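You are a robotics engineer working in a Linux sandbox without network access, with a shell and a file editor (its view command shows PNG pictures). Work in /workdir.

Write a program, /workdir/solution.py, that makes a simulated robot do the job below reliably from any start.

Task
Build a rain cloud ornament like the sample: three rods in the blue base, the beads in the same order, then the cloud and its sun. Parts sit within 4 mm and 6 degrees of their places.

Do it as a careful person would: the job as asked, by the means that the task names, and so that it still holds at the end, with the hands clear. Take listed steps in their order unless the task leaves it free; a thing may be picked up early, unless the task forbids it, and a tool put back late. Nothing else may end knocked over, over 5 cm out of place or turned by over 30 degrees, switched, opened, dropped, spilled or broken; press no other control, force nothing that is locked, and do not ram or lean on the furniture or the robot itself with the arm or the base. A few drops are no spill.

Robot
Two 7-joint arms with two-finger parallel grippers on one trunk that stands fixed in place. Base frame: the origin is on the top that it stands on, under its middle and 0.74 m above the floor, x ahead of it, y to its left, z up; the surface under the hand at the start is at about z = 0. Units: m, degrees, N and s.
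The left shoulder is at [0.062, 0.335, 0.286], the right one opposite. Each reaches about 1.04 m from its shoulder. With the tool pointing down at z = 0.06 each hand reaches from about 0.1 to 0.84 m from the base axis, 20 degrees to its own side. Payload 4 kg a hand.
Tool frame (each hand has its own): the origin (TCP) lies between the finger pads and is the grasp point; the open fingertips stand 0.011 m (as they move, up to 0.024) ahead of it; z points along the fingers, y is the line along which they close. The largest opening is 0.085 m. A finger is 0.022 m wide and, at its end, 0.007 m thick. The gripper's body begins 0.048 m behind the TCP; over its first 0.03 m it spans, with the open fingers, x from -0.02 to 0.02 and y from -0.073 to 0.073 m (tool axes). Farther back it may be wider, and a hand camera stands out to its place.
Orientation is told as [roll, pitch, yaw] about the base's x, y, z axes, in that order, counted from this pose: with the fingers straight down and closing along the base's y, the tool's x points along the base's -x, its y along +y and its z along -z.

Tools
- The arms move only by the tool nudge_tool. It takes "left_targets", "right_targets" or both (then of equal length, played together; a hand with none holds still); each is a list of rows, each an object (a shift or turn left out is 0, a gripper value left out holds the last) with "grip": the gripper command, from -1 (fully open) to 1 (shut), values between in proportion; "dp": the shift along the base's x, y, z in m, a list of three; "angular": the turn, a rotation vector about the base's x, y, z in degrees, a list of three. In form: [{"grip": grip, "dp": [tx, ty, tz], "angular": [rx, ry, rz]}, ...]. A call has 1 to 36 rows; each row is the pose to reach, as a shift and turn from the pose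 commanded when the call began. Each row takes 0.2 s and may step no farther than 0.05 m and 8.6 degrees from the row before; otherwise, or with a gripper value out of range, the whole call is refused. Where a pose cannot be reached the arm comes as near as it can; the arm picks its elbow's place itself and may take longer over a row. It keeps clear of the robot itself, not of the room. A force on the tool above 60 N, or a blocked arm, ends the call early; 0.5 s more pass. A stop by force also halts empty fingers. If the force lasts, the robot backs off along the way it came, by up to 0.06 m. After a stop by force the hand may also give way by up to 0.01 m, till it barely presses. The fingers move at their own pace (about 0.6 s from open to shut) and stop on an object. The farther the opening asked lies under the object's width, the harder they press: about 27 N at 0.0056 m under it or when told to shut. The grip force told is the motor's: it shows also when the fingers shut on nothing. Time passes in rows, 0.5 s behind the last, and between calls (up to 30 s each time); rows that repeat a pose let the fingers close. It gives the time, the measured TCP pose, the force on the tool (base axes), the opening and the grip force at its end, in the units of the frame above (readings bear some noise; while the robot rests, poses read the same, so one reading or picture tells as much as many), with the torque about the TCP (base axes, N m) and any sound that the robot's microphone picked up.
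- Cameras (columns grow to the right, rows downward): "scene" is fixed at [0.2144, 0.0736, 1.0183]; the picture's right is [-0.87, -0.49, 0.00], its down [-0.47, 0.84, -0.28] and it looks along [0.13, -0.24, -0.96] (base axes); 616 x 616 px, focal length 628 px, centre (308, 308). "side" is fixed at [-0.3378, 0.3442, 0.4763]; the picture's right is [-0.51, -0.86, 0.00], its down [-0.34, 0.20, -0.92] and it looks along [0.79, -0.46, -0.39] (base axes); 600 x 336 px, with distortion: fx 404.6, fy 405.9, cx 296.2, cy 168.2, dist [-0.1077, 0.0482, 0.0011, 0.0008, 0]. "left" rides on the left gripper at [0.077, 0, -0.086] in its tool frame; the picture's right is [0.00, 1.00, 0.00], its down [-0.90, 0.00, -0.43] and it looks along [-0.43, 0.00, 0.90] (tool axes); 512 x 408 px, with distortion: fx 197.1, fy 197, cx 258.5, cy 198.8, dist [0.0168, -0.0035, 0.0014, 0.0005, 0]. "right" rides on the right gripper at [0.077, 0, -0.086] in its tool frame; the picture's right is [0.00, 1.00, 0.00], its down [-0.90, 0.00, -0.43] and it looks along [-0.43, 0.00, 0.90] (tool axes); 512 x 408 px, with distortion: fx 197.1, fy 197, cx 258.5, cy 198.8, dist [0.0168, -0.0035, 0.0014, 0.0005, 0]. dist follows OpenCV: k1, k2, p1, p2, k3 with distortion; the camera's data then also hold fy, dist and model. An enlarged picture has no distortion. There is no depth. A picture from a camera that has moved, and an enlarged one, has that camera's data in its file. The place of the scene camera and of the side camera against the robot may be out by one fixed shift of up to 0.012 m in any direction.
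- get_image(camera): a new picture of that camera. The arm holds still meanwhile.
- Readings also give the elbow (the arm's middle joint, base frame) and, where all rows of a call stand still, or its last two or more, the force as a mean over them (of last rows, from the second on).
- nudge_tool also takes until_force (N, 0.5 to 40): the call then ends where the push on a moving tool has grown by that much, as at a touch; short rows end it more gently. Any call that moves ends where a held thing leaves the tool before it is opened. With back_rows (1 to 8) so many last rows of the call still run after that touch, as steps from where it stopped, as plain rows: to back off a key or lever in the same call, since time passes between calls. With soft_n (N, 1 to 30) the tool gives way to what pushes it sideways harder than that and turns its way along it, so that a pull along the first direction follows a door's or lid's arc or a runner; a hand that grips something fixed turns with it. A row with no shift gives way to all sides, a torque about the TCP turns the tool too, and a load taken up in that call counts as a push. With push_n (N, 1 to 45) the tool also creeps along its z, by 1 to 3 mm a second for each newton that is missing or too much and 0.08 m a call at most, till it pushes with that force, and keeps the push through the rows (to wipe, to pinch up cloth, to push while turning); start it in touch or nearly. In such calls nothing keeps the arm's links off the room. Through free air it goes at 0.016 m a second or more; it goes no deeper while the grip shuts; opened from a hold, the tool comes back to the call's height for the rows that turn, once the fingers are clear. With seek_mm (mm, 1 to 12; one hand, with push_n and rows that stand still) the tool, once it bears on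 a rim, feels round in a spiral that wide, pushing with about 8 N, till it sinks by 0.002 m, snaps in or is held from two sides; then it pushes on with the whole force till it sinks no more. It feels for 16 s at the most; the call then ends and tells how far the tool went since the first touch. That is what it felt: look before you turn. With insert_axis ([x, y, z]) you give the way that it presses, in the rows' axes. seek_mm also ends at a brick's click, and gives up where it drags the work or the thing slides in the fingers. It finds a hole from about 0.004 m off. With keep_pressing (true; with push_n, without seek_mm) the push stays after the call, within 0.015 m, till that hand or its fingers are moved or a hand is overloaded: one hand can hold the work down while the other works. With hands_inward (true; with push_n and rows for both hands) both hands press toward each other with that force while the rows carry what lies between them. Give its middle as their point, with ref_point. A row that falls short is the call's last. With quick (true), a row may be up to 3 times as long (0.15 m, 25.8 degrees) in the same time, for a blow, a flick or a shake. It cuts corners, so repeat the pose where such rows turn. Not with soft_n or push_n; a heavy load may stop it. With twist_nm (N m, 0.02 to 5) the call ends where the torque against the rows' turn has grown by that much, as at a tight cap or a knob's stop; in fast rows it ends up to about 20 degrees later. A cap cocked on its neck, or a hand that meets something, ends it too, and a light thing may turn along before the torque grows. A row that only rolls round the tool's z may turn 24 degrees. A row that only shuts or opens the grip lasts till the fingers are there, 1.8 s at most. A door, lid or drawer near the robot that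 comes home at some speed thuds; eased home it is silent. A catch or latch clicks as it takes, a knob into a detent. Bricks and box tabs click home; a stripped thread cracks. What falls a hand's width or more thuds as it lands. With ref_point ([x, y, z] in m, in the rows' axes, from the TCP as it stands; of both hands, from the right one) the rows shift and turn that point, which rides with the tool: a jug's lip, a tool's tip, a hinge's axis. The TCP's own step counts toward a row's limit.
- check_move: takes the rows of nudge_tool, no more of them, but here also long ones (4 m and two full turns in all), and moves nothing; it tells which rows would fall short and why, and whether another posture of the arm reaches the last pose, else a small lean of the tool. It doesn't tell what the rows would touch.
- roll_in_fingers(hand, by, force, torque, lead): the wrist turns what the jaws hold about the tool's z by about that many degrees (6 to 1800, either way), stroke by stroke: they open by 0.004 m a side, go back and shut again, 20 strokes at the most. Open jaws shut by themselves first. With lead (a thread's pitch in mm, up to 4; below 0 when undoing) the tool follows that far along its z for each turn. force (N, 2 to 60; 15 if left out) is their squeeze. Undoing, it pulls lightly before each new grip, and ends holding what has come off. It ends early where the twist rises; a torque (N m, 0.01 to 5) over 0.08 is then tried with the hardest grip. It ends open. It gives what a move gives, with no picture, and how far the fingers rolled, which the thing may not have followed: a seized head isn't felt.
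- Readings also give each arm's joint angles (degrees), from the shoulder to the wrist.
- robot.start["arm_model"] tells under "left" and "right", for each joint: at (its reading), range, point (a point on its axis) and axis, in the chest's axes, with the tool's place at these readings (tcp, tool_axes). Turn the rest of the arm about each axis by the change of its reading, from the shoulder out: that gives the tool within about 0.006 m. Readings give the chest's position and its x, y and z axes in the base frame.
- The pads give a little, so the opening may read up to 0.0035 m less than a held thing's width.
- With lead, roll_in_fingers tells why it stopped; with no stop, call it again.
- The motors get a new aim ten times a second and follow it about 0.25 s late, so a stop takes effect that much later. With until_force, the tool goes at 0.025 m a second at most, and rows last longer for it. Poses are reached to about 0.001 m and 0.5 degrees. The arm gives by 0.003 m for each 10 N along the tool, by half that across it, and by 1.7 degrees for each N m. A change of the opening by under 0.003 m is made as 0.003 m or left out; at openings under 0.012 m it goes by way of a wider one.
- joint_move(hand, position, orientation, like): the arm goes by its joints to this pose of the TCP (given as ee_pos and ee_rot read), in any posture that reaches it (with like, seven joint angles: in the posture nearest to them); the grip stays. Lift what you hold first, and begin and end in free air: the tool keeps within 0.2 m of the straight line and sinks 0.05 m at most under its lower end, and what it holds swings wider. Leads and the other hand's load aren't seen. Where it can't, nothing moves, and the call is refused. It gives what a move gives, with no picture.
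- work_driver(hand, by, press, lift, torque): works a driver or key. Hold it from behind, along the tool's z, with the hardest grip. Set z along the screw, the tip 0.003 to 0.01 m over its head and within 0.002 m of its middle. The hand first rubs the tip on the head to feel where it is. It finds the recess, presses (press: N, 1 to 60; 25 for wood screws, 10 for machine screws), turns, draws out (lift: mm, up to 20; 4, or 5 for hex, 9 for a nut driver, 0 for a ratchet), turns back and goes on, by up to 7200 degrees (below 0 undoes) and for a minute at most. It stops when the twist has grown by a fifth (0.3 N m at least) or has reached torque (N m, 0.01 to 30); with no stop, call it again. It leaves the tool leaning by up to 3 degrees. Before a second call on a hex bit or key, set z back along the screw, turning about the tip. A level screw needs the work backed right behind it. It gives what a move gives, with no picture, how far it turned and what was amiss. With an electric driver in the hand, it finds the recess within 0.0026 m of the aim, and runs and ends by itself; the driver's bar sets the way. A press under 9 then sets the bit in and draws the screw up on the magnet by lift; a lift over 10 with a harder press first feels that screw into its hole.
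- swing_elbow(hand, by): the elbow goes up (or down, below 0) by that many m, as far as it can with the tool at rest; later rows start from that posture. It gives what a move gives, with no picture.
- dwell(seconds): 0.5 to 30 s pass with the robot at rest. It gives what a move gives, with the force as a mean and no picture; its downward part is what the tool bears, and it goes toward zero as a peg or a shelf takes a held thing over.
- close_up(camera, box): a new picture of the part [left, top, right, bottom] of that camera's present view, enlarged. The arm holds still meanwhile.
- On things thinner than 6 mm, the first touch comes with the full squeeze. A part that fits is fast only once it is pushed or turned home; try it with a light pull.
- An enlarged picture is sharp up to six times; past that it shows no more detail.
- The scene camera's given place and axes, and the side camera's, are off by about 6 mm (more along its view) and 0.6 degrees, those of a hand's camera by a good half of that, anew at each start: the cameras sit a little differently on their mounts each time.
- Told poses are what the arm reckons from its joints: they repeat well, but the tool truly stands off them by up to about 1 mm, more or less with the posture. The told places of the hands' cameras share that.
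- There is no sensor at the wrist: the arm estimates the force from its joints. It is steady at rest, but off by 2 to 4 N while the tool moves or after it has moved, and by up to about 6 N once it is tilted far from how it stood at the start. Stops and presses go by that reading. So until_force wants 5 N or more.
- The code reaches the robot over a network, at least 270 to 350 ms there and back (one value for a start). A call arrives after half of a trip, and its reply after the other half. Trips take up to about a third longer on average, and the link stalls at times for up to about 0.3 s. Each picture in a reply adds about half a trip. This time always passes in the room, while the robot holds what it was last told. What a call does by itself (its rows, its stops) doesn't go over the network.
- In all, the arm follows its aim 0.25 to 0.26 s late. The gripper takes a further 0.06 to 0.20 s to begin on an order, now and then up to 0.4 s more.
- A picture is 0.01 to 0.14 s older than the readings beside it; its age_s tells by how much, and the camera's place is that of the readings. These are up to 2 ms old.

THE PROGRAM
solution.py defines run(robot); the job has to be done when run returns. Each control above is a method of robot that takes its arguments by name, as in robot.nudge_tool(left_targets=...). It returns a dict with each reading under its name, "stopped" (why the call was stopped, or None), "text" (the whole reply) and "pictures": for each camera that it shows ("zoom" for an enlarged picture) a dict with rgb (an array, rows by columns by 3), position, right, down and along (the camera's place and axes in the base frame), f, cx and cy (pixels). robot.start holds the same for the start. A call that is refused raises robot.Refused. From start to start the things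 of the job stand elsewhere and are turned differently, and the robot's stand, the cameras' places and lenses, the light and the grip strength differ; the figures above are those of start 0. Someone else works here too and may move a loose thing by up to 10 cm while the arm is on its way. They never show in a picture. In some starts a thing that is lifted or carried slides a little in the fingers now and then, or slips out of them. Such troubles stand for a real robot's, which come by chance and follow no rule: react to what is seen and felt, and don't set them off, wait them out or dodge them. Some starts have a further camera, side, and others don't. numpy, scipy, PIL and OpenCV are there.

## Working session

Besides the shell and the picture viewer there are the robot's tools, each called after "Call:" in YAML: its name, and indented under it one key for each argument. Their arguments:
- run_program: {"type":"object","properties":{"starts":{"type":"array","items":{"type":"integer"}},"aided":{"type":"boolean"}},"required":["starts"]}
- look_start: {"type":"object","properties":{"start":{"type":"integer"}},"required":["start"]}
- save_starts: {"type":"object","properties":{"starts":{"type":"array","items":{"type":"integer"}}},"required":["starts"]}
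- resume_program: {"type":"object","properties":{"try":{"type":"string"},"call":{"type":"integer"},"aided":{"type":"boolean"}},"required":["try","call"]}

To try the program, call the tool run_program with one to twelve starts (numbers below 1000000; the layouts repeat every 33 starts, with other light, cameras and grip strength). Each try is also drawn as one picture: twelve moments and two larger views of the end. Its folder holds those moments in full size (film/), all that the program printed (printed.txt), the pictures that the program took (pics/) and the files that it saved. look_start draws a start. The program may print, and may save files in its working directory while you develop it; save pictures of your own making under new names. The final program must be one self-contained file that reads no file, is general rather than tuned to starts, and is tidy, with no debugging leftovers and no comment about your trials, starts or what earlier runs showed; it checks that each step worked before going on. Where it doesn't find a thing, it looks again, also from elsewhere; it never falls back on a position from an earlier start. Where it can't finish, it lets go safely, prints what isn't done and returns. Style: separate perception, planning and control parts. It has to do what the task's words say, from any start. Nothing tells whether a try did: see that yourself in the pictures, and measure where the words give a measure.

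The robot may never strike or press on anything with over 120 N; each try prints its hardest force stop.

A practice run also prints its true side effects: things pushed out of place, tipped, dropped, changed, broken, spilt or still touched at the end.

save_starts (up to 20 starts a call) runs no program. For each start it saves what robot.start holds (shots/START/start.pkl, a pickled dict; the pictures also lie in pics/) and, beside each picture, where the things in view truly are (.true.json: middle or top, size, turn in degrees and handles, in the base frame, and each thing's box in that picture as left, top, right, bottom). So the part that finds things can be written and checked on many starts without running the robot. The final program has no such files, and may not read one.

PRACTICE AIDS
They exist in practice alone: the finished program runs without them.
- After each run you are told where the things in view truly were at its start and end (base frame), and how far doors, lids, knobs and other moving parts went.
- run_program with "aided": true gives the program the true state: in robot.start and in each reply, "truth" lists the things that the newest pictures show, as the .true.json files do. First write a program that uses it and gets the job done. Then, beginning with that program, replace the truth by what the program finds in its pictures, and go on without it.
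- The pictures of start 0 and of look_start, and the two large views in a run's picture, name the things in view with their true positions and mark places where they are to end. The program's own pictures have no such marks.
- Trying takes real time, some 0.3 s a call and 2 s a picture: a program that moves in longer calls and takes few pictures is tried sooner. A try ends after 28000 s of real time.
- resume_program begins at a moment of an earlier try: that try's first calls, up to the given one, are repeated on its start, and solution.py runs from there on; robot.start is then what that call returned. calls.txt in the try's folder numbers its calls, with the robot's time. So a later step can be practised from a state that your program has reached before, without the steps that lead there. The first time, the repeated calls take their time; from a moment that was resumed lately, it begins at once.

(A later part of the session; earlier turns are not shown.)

View /workdir/view/sc0.png

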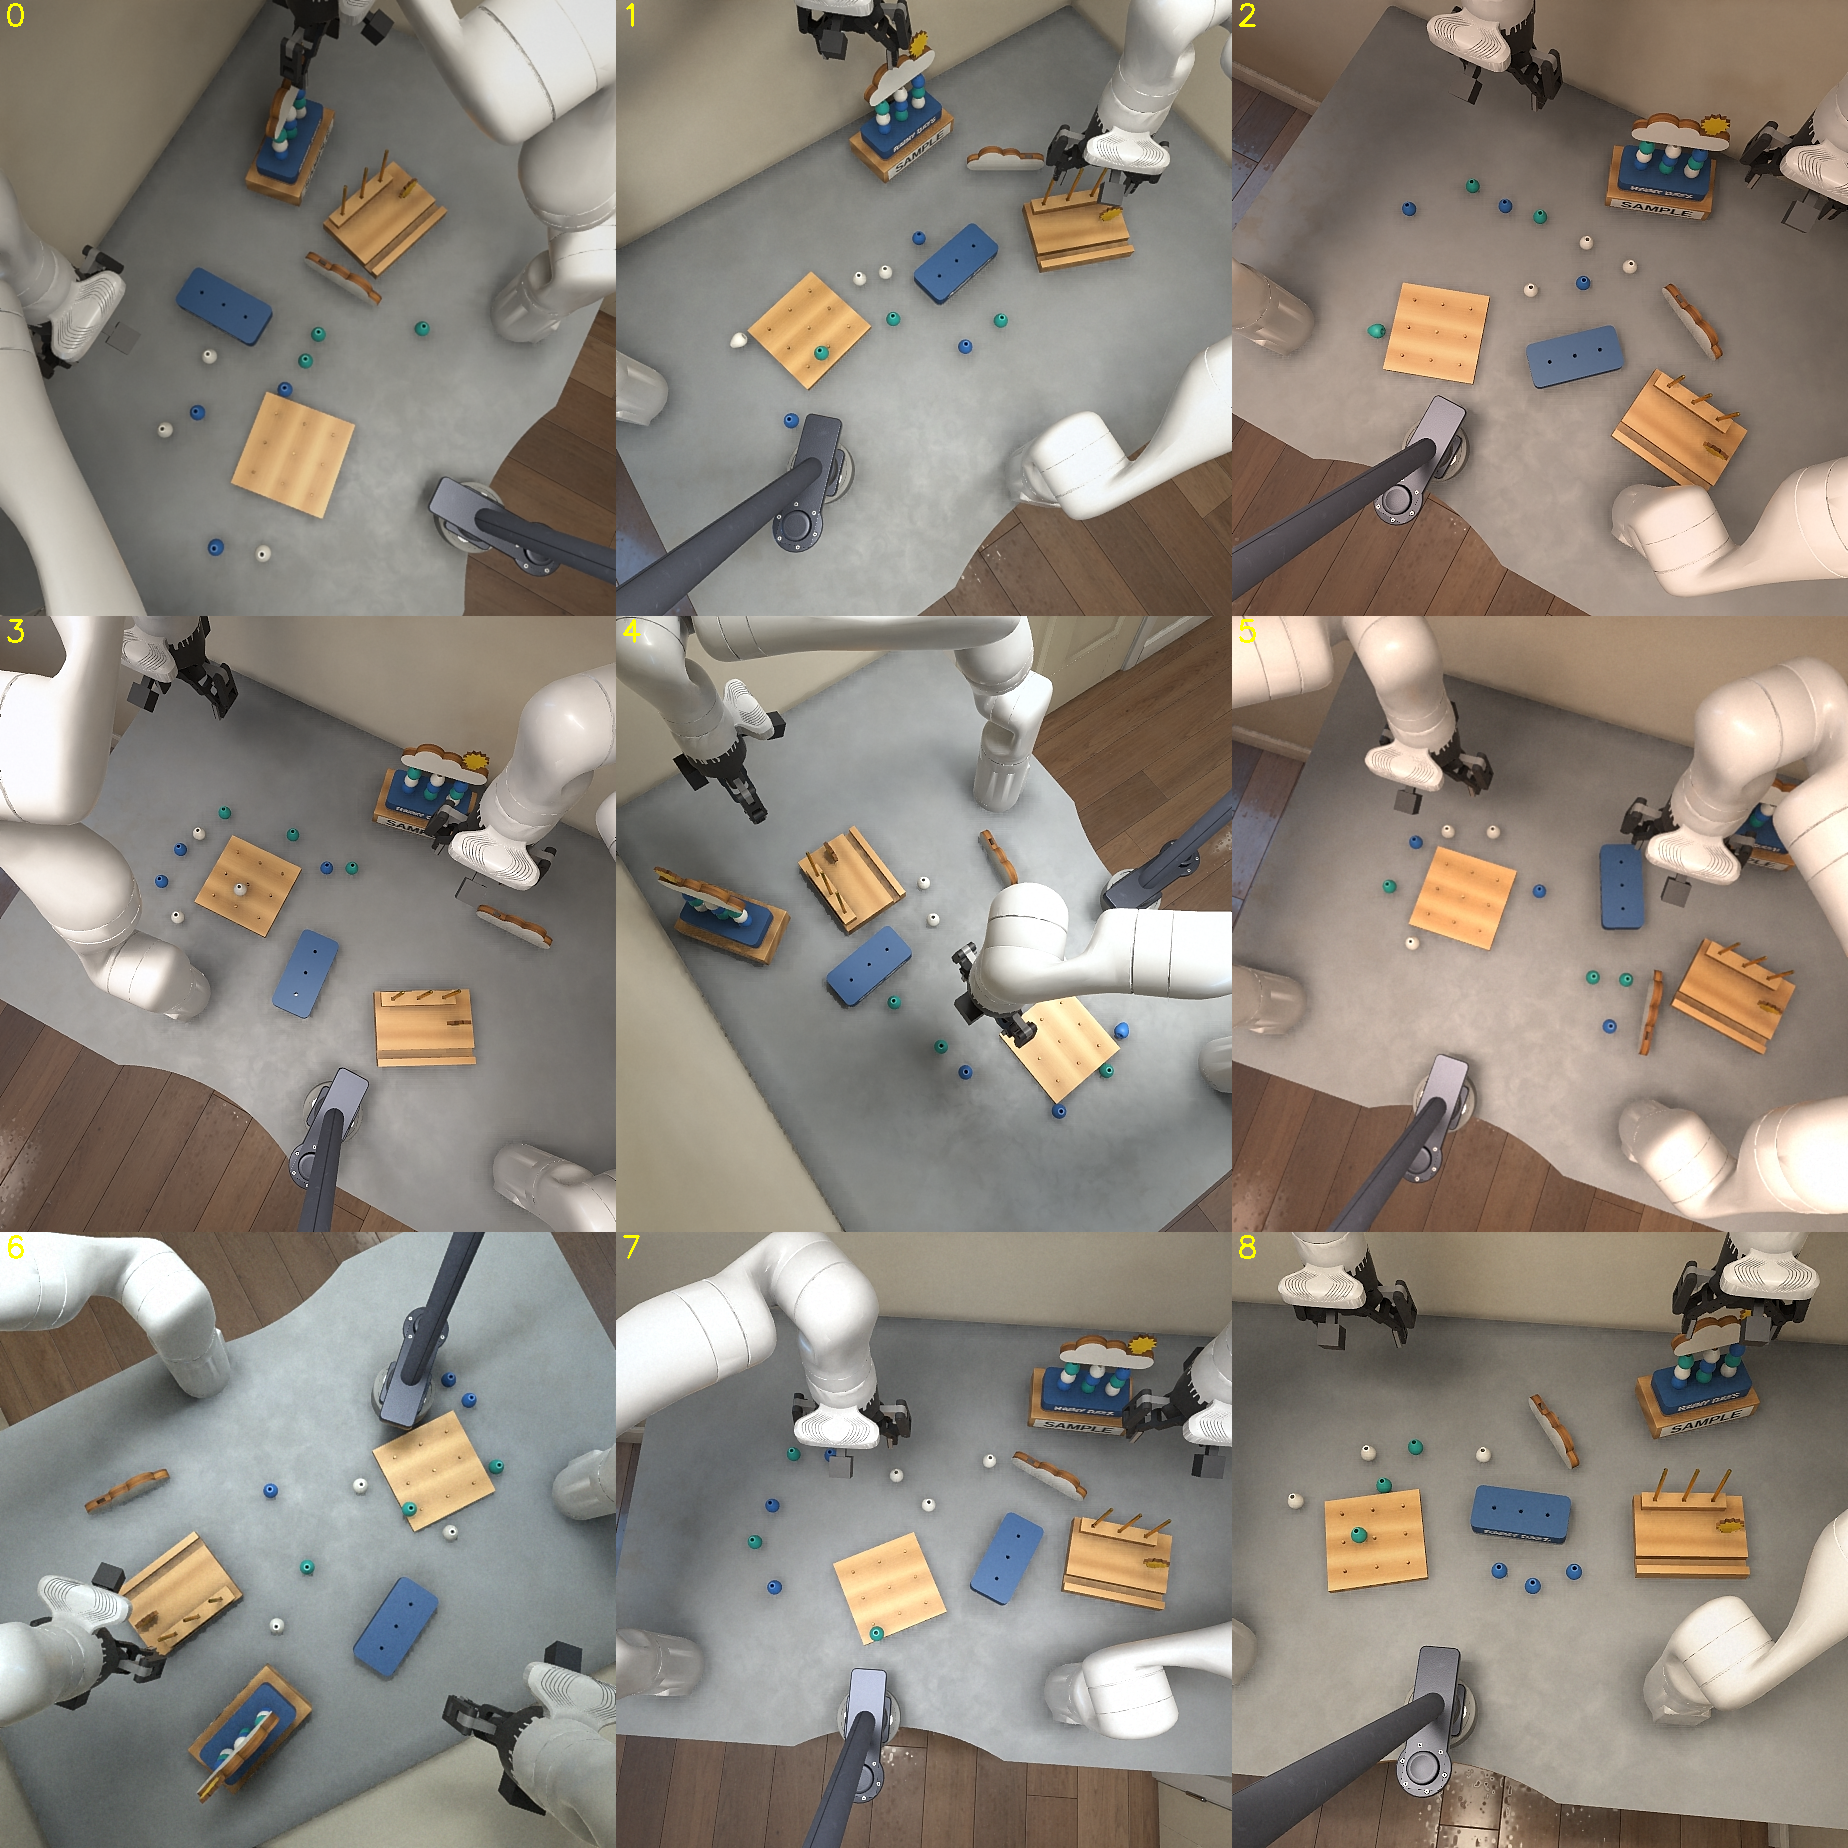

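View /workdir/view/sc9.png

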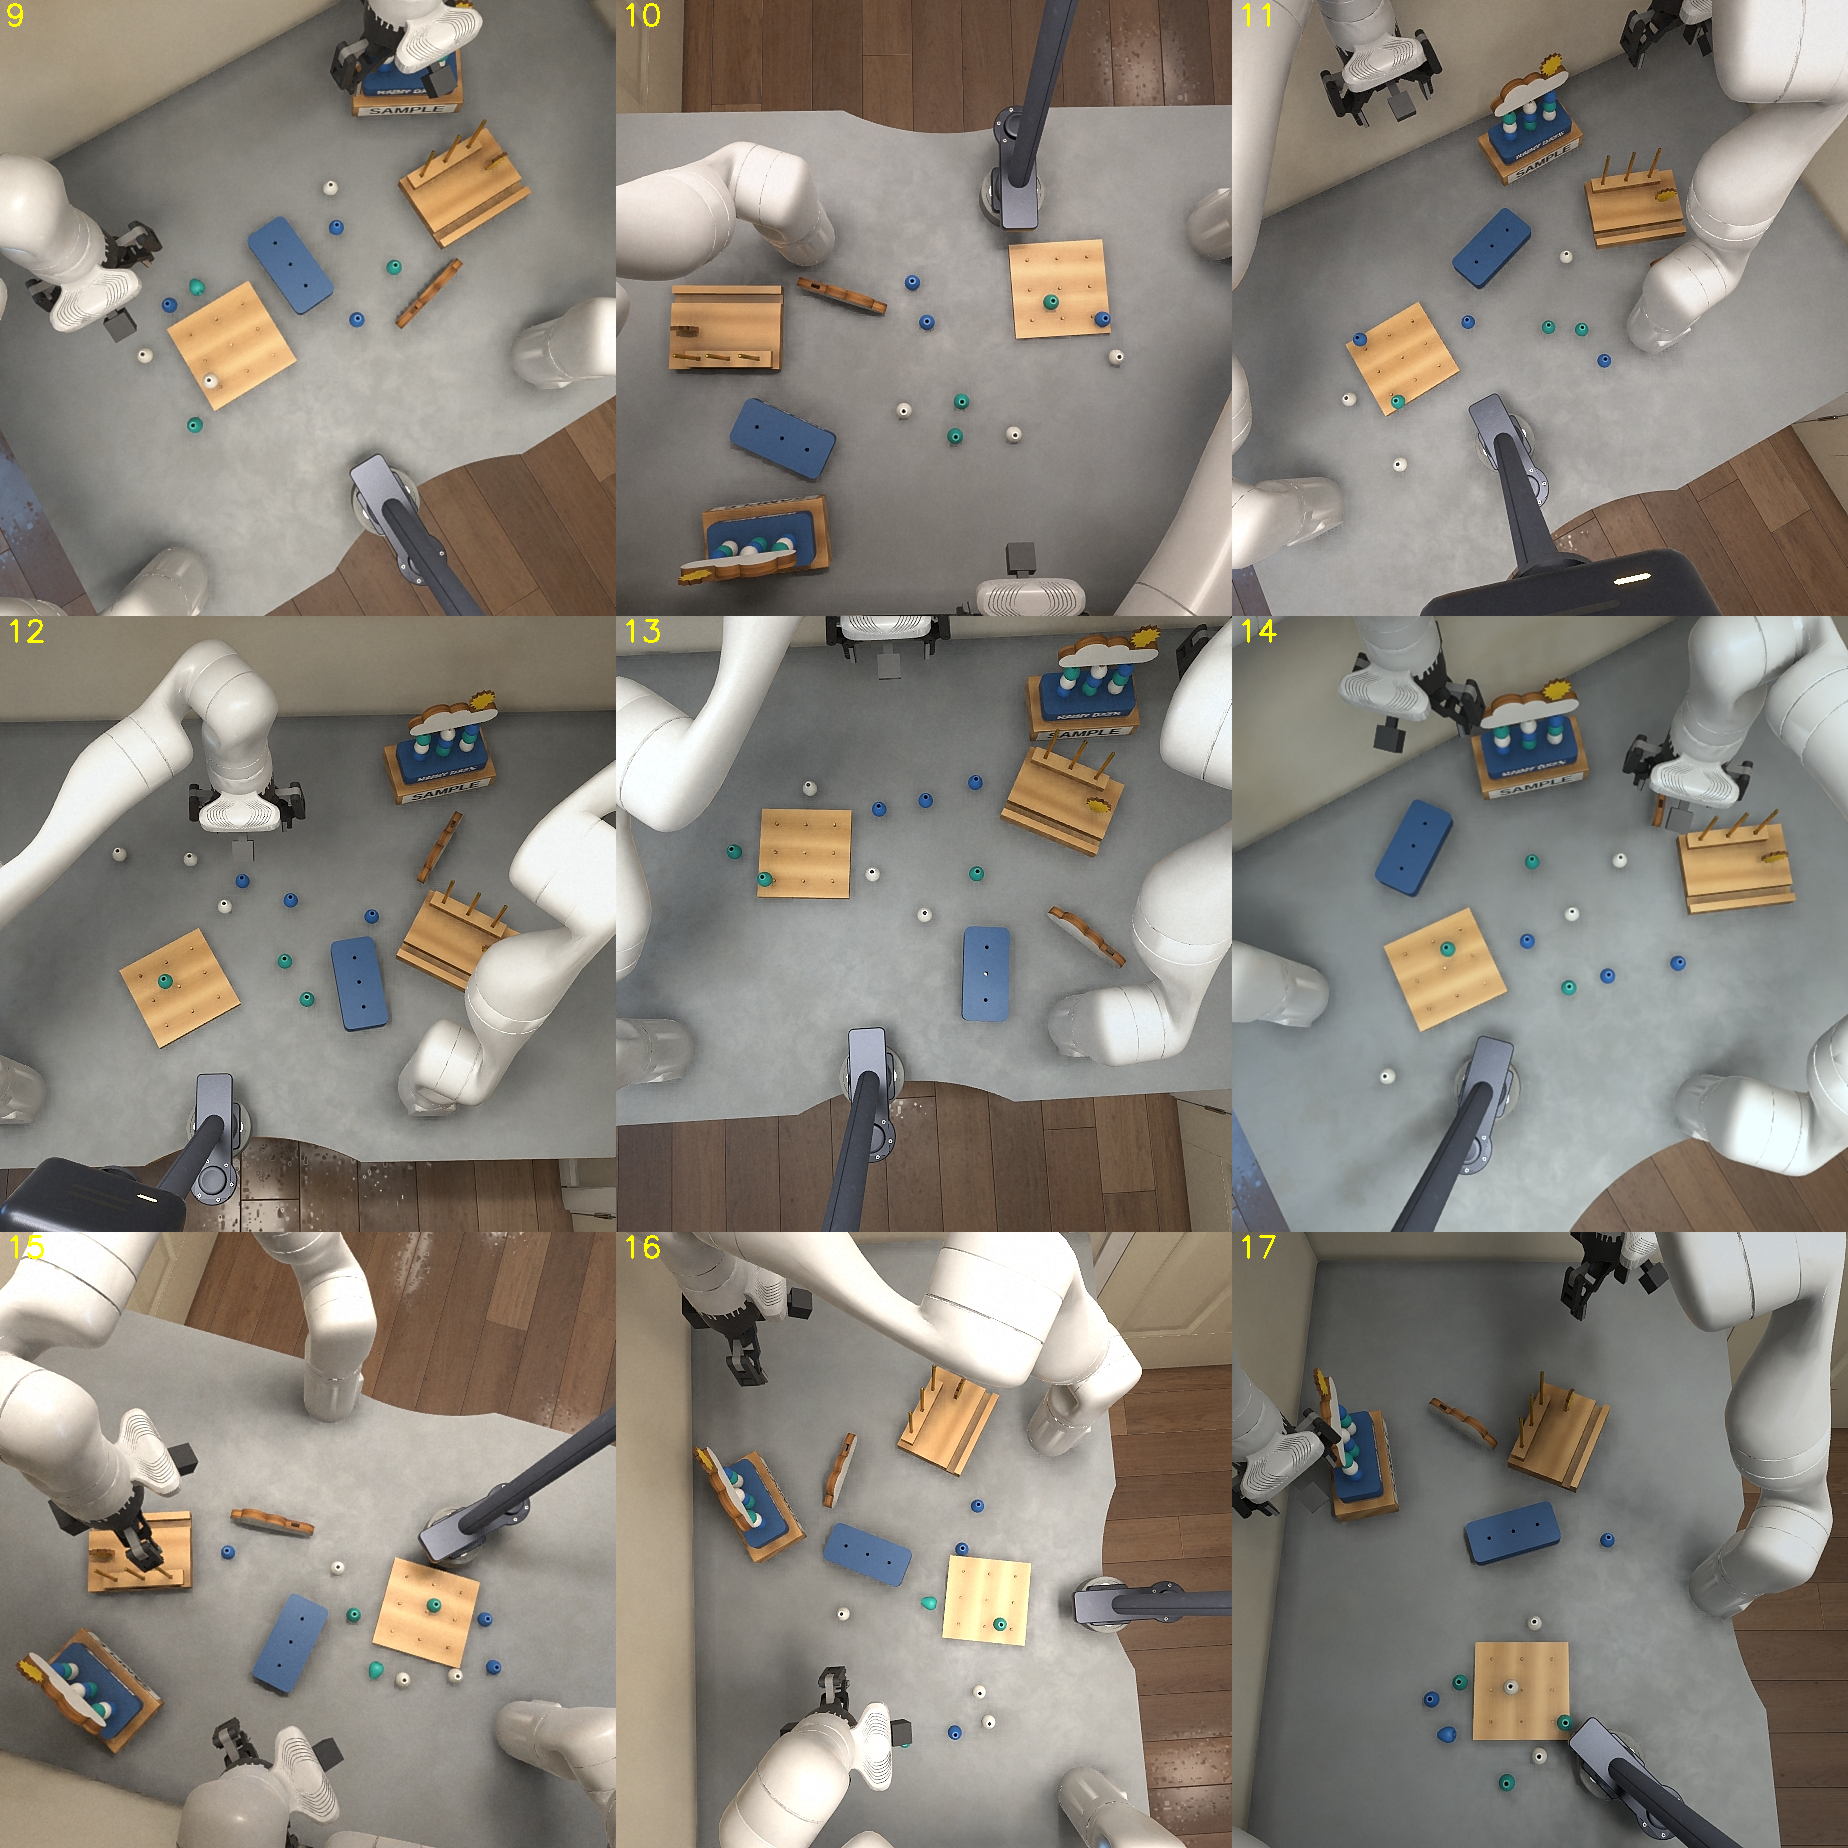

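View /workdir/view/sc18.png

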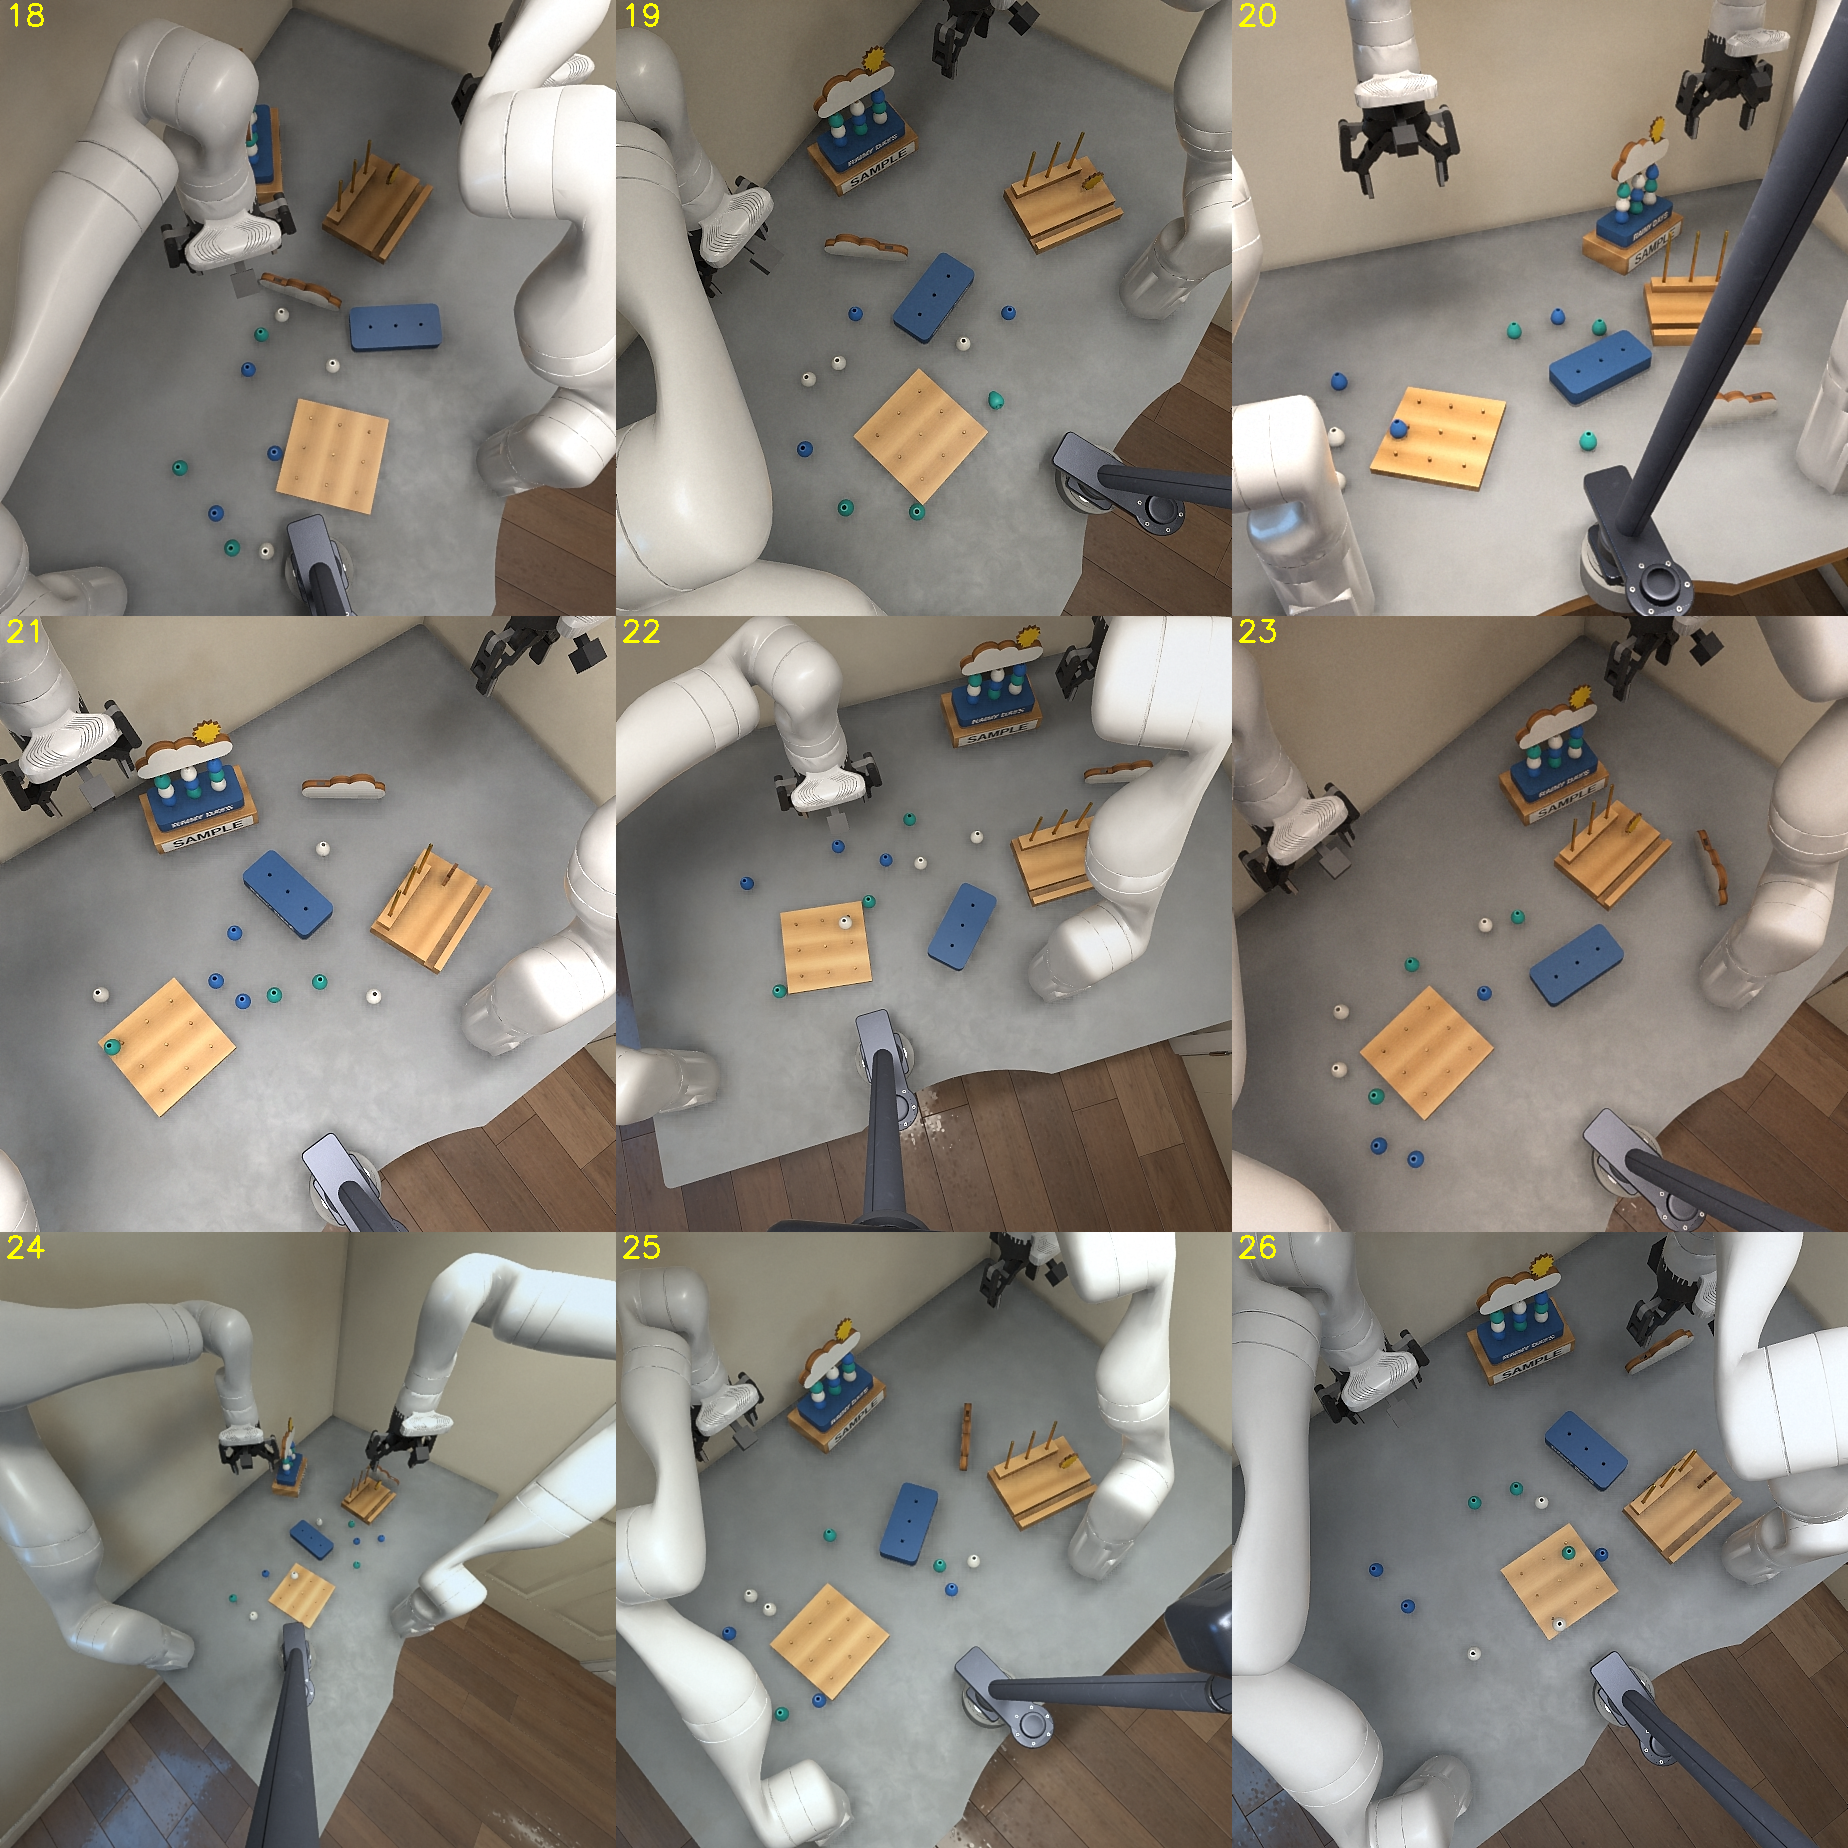

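View /workdir/view/sc27.png

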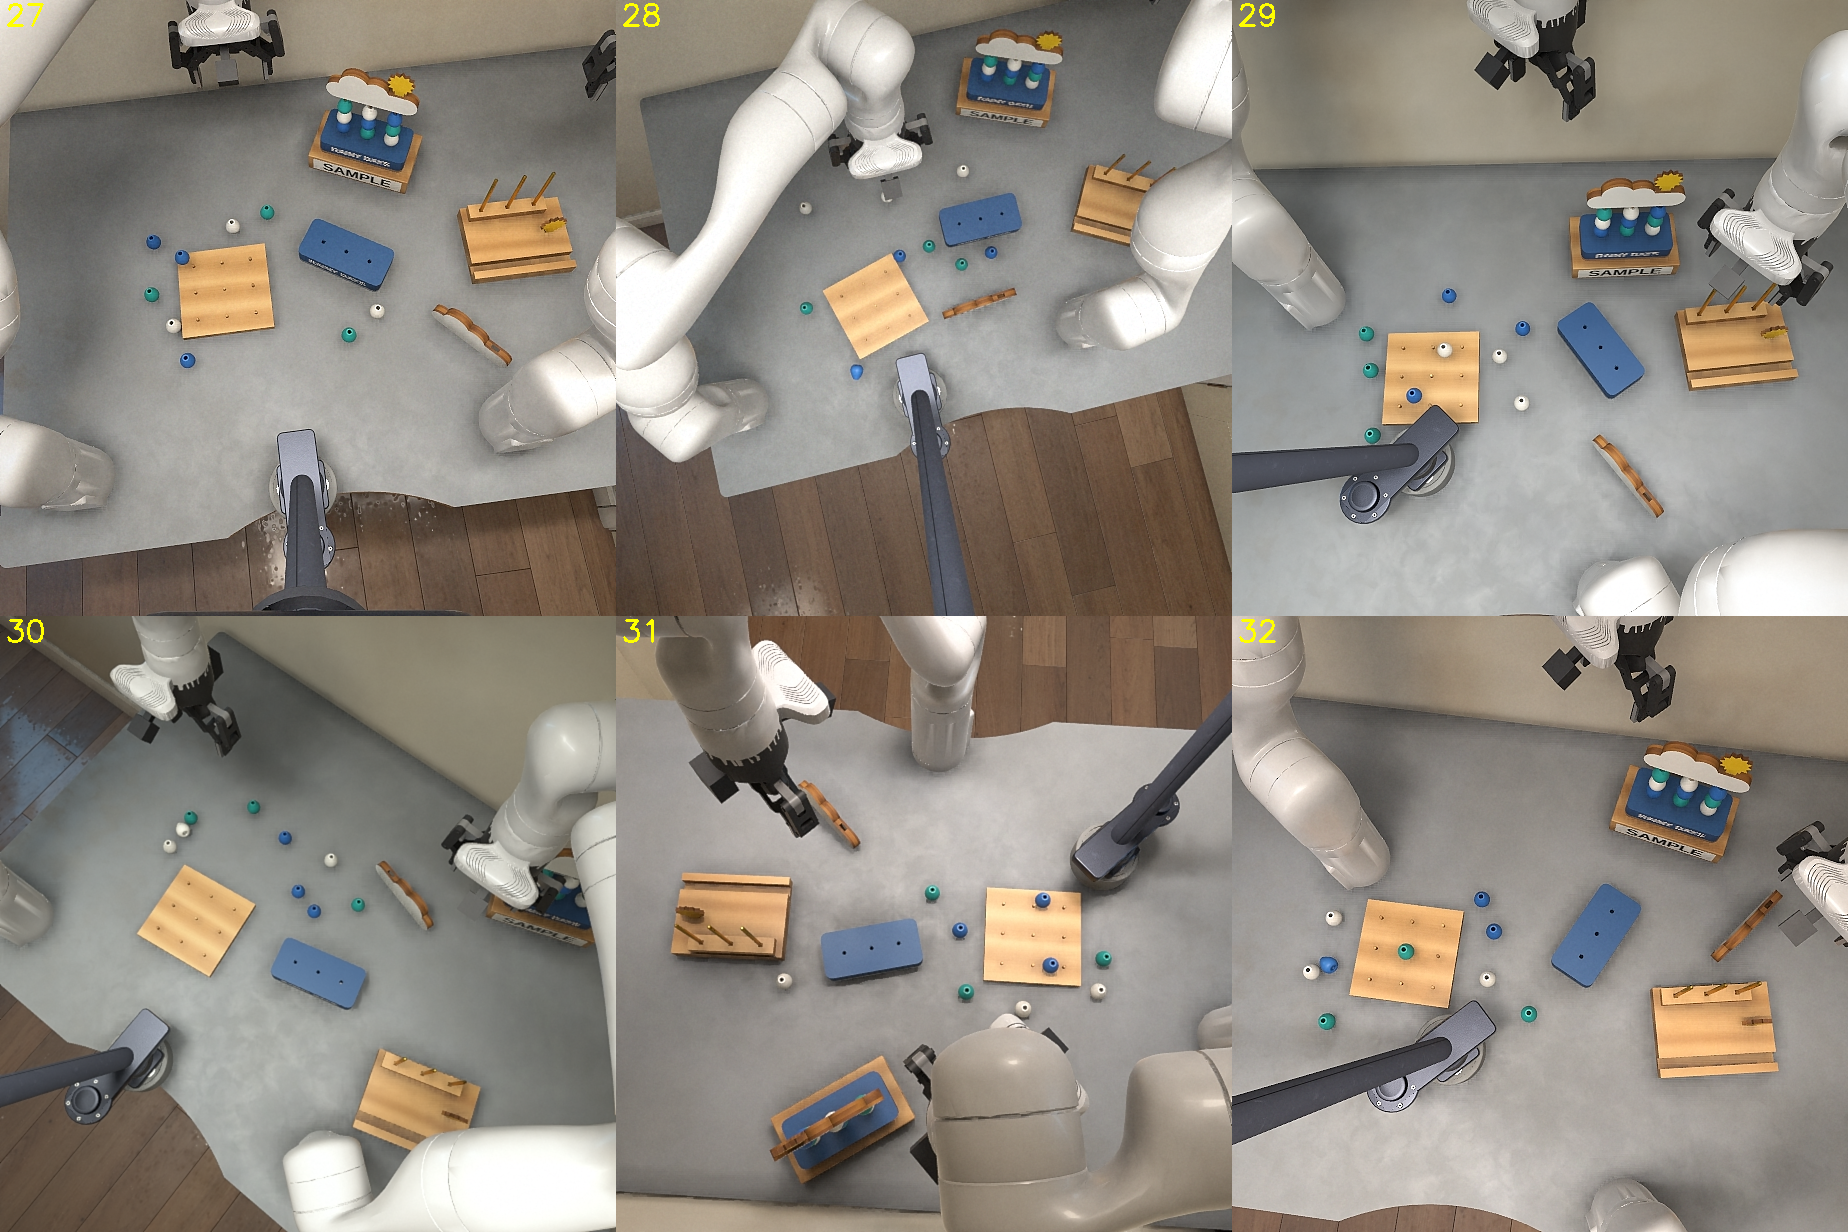

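```bash
cd /workdir; cat > dev/base.py <<'E'
import time, pickle, os
import numpy as np, cv2
from scipy.spatial.transform import Rotation as Rot
R0=np.diag([-1.,1,-1])
def rpy2R(r): return Rot.from_euler('xyz',r,degrees=True).as_matrix()@R0
def R2rpy(R): return Rot.from_matrix(R@R0).as_euler('xyz',degrees=True)
class H:
    def __init__(s,robot,name):
        s.r=robot;s.n=name;s.p=np.array(robot.start[name+'_ee_pos']);s.R=rpy2R(robot.start[name+'_ee_rot'])
    def go(s,p=None,rpy=None,grip=None,R=None,n=None,**kw):
        p=s.p if p is None else np.array(p,float)
        if R is None: R=s.R if rpy is None else rpy2R(rpy)
        dp=p-s.p; rv=Rot.from_matrix(R@s.R.T).as_rotvec(degrees=True)
        n=n or max(1,int(np.ceil(max(np.linalg.norm(dp)/0.04,np.linalg.norm(rv)/8))))
        rows=[dict(dp=list(dp*(i+1)/n),angular=list(rv*(i+1)/n)) for i in range(n)]
        if grip is not None:
            for r in rows:r['grip']=grip
        t=time.time()
        o=s.r.nudge_tool(**{s.n+'_targets':rows},**kw)
        s.p=p;s.R=R
        print(s.n,'go',np.round(p,4),np.round(R2rpy(R),1),'->',o[s.n+'_ee_pos'],o[s.n+'_ee_rot'],o[s.n+'_joint angles'],o[s.n+'_wrist_force'],o[s.n+'_grip_width'],o['stopped'],o['clock'],list(o['pictures']),round(time.time()-t,2))
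        return o
E
cat dev/base.py > solution.py; cat >> solution.py <<'E'
def proj(pic,P):
    d=np.array(P)-pic['position']; z=d@pic['along']
    return pic['cx']+pic['f']*(d@pic['right'])/z, pic['cy']+pic['f']*(d@pic['down'])/z
def run(robot):
    print(os.getcwd(), [a for a in dir(robot) if not a.startswith('_')])
    L=H(robot,'left');Rr=H(robot,'right')
    log=[]
    def zoom(cam,pic,P,half):
        u,v=proj(pic,P); t=time.time()
        o=robot.close_up(camera=cam,box=[int(u-half),int(v-half),int(u+half),int(v+half)])
        z=o['pictures']['zoom']
        print('zoom',[int(u-half),int(v-half),int(u+half),int(v+half)],{k:(v if k!='rgb' else v.shape) for k,v in z.items()},round(time.time()-t,2)); log.append(o); return o
    def img(cam):
        t=time.time();o=robot.get_image(camera=cam);log.append(o);print('img',round(time.time()-t,2),list(o));return o['pictures'][cam]
    o=L.go([0.49,0.114,0.06]); print(o['text']); print({k:v for k,v in o.items() if k not in('pictures','text')})
    p=img('left'); o=zoom('left',p,[0.472,0.114,0.014],42);print(o['text'],o.get('truth'))
    L.go([0.55,-0.104,0.10]); p=img('left'); zoom('left',p,[0.492,-0.104,0.03],110); zoom('left',p,[0.492,-0.104,0.03],30)
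    L.go([0.46,-0.2,0.14]); p=img('left'); zoom('left',p,[0.343,-0.24,0.03],90); zoom('left',p,[0.39,-0.244,0.04],30)
    L.go([0.45,0.1,0.3])
    Rr.go([0.40,-0.42,0.3]); Rr.go([0.42,-0.42,0.26],[0,-45,0]); p=img('right'); zoom('right',p,[0.537,-0.408,0.14],130)
    Rr.go([0.3,-0.41,0.3],[0,0,0]);Rr.go([0.24,-0.40,0.12],[0,-10,-18]); p=img('right'); zoom('right',p,[0.319,-0.426,0.045],40);zoom('right',p,[0.382,-0.378,0.08],80)
    sc=img('scene'); zoom('scene',sc,[0.492,-0.104,0.03],50)
    print(robot.check_move(left_targets=[dict(dp=[-0.57,0.05,-0.28])])['text'])
    o=robot.check_move(left_targets=[dict(dp=[-0.1,0.05,-0.1])]);print({k:v for k,v in o.items() if k not in('pictures',)})
    pickle.dump(log,open('log.pkl','wb'))
E
```

```text
(no output)
```

Call:
run_program:
  starts: [0]
  aided: true

```text
start 0: the program crashed; ended at 10 s after 10 calls; force stops 0; side effects: none; picture: runs/003_start0/film.png
truly, at the start (base frame, m): ornament base middle [0.492, -0.104, 0.015], turned 179.0 degrees; raindrop bead middle [0.311, 0.224, 0.014], turned -46.0 degrees; raindrop bead middle [0.472, 0.114, 0.014], turned -140.0 degrees; raindrop bead middle [0.331, -0.09, 0.014], turned -35.0 degrees; raindrop bead middle [0.334, -0.139, 0.014], turned -23.0 degrees; raindrop bead middle [0.337, -0.034, 0.014], turned -111.0 degrees; raindrop bead middle [0.472, -0.021, 0.014], turned 106.0 degrees; raindrop bead middle [0.245, 0.197, 0.014], turned 158.0 degrees; raindrop bead middle [0.189, -0.23, 0.014], turned 30.0 degrees; raindrop bead middle [0.441, 0.066, 0.014], turned 120.0 degrees; brass rod middle [0.396, -0.335, 0.076], turned -108.0 degrees; brass rod middle [0.382, -0.378, 0.076], turned -108.0 degrees; brass rod middle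 [0.368, -0.421, 0.076], turned -108.0 degrees; plywood cloud middle [0.343, -0.24, 0.029], turned -5.0 degrees; plywood sun middle [0.319, -0.426, 0.039], turned -108.0 degrees; sample ornament middle [0.537, -0.408, 0.121], turned -82.0 degrees
truly, at the end (base frame, m): ornament base middle [0.492, -0.104, 0.015], turned 179.0 degrees; raindrop bead middle [0.311, 0.224, 0.014], turned -46.0 degrees; raindrop bead middle [0.472, 0.114, 0.014], turned -140.0 degrees; raindrop bead middle [0.331, -0.09, 0.014], turned -35.0 degrees; raindrop bead middle [0.334, -0.139, 0.014], turned -23.0 degrees; raindrop bead middle [0.337, -0.034, 0.014], turned -111.0 degrees; raindrop bead middle [0.472, -0.021, 0.014], turned 106.0 degrees; raindrop bead middle [0.245, 0.197, 0.014], turned 158.0 degrees; raindrop bead middle [0.189, -0.23, 0.014], turned 30.0 degrees; raindrop bead middle [0.441, 0.066, 0.014], turned 120.0 degrees; brass rod middle [0.396, -0.335, 0.076], turned -108.0 degrees; brass rod middle [0.382, -0.378, 0.076], turned -108.0 degrees; brass rod middle [0.368, -0.421, 0.076], turned -108.0 degrees; plywood cloud middle [0.343, -0.24, 0.029], turned -5.0 degrees; plywood sun middle [0.319, -0.426, 0.039], turned -108.0 degrees; sample ornament middle [0.537, -0.408, 0.121], turned -82.0 degrees
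top_z': [0.01, 0.142]}, {'name': 'brass rod', 'centre': [0.368, -0.421, 0.076], 'size': [0.006, 0.006, 0.132], 'yaw': -108.0, 'tilt': 0, 'foot_top_z': [0.01, 0.142]}, {'name': 'plywood cloud', 'centre': [0.343, -0.24, 0.029], 'size': [0.145, 0.015, 0.058], 'yaw': -5.0, 'tilt': 0, 'foot_top_z': [0.0, 0.058]}, {'name': 'plywood sun', 'centre': [0.319, -0.426, 0.039], 'size': [0.038, 0.006, 0.058], 'yaw': -108.0, 'tilt': 0, 'foot_top_z': [0.01, 0.068]}, {'name': 'bead board', 'centre': [0.276, 0.047, 0.01], 'size': [0.15, 0.15, 0.02], 'yaw': -82.0, 'tilt': 0, 'foot_top_z': [0.0, 0.02]}]
left go [ 0.55  -0.104  0.1  ] [0. 0. 0.] -> [0.5507, -0.1031, 0.1006] [-0.1, 0.0, 0.0] [34.4, 59.4, -19.2, 50.1, 17.2, 72.6, 130.3] [0.7, 0.7, -0.3] 0.0853 None 6.0 [] 2.36
img 1.7 ['stopped', 'text', 'taken', 'truth', 'pictures']
zoom [147, 22, 367, 242] {'position': array([ 0.4736, -0.1034,  0.1859]), 'right': array([1.6e-03, 1.0e+00, 3.0e-04]), 'down': array([ 0.9034, -0.0016,  0.4288]), 'along': array([ 4.288e-01, -4.000e-04, -9.034e-01]), 'f': 369.1, 'cx': 258.9, 'cy': 328.7, 'age_s': 0.093, 'rgb': (410, 512, 3)} 0.95
zoom [227, 102, 287, 162] {'position': array([ 0.4736, -0.1034,  0.186 ]), 'right': array([1.6e-03, 1.0e+00, 2.0e-04]), 'down': array([ 0.9034, -0.0015,  0.429 ]), 'along': array([ 4.290e-01, -5.000e-04, -9.034e-01]), 'f': 1348.2, 'cx': 266.1, 'cy': 661.3, 'age_s': 0.098, 'rgb': (410, 512, 3)} 1.01
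left go [ 0.46 -0.2   0.14] [0. 0. 0.] -> [0.4597, -0.199, 0.1402] [0.1, -0.1, 0.0] [46.8, 59.0, -19.1, 43.3, 16.8, 79.7, 119.9] [0.6, 0.3, -0.8] 0.0853 None 9.3 [] 1.49
img 1.15 ['stopped', 'text', 'taken', 'truth', 'pictures']
Traceback (most recent call last):
  File "solution.py", line 40, in run
    L.go([0.46,-0.2,0.14]); p=img('left'); zoom('left',p,[0.343,-0.24,0.03],90); zoom('left',p,[0.39,-0.244,0.04],30)
                                           ~~~~^^^^^^^^^^^^^^^^^^^^^^^^^^^^^^^^
  File "solution.py", line 32, in zoom
    o=robot.close_up(camera=cam,box=[int(u-half),int(v-half),int(u+half),int(v+half)])
Refused: -39 is not a number from 0 to 408
```

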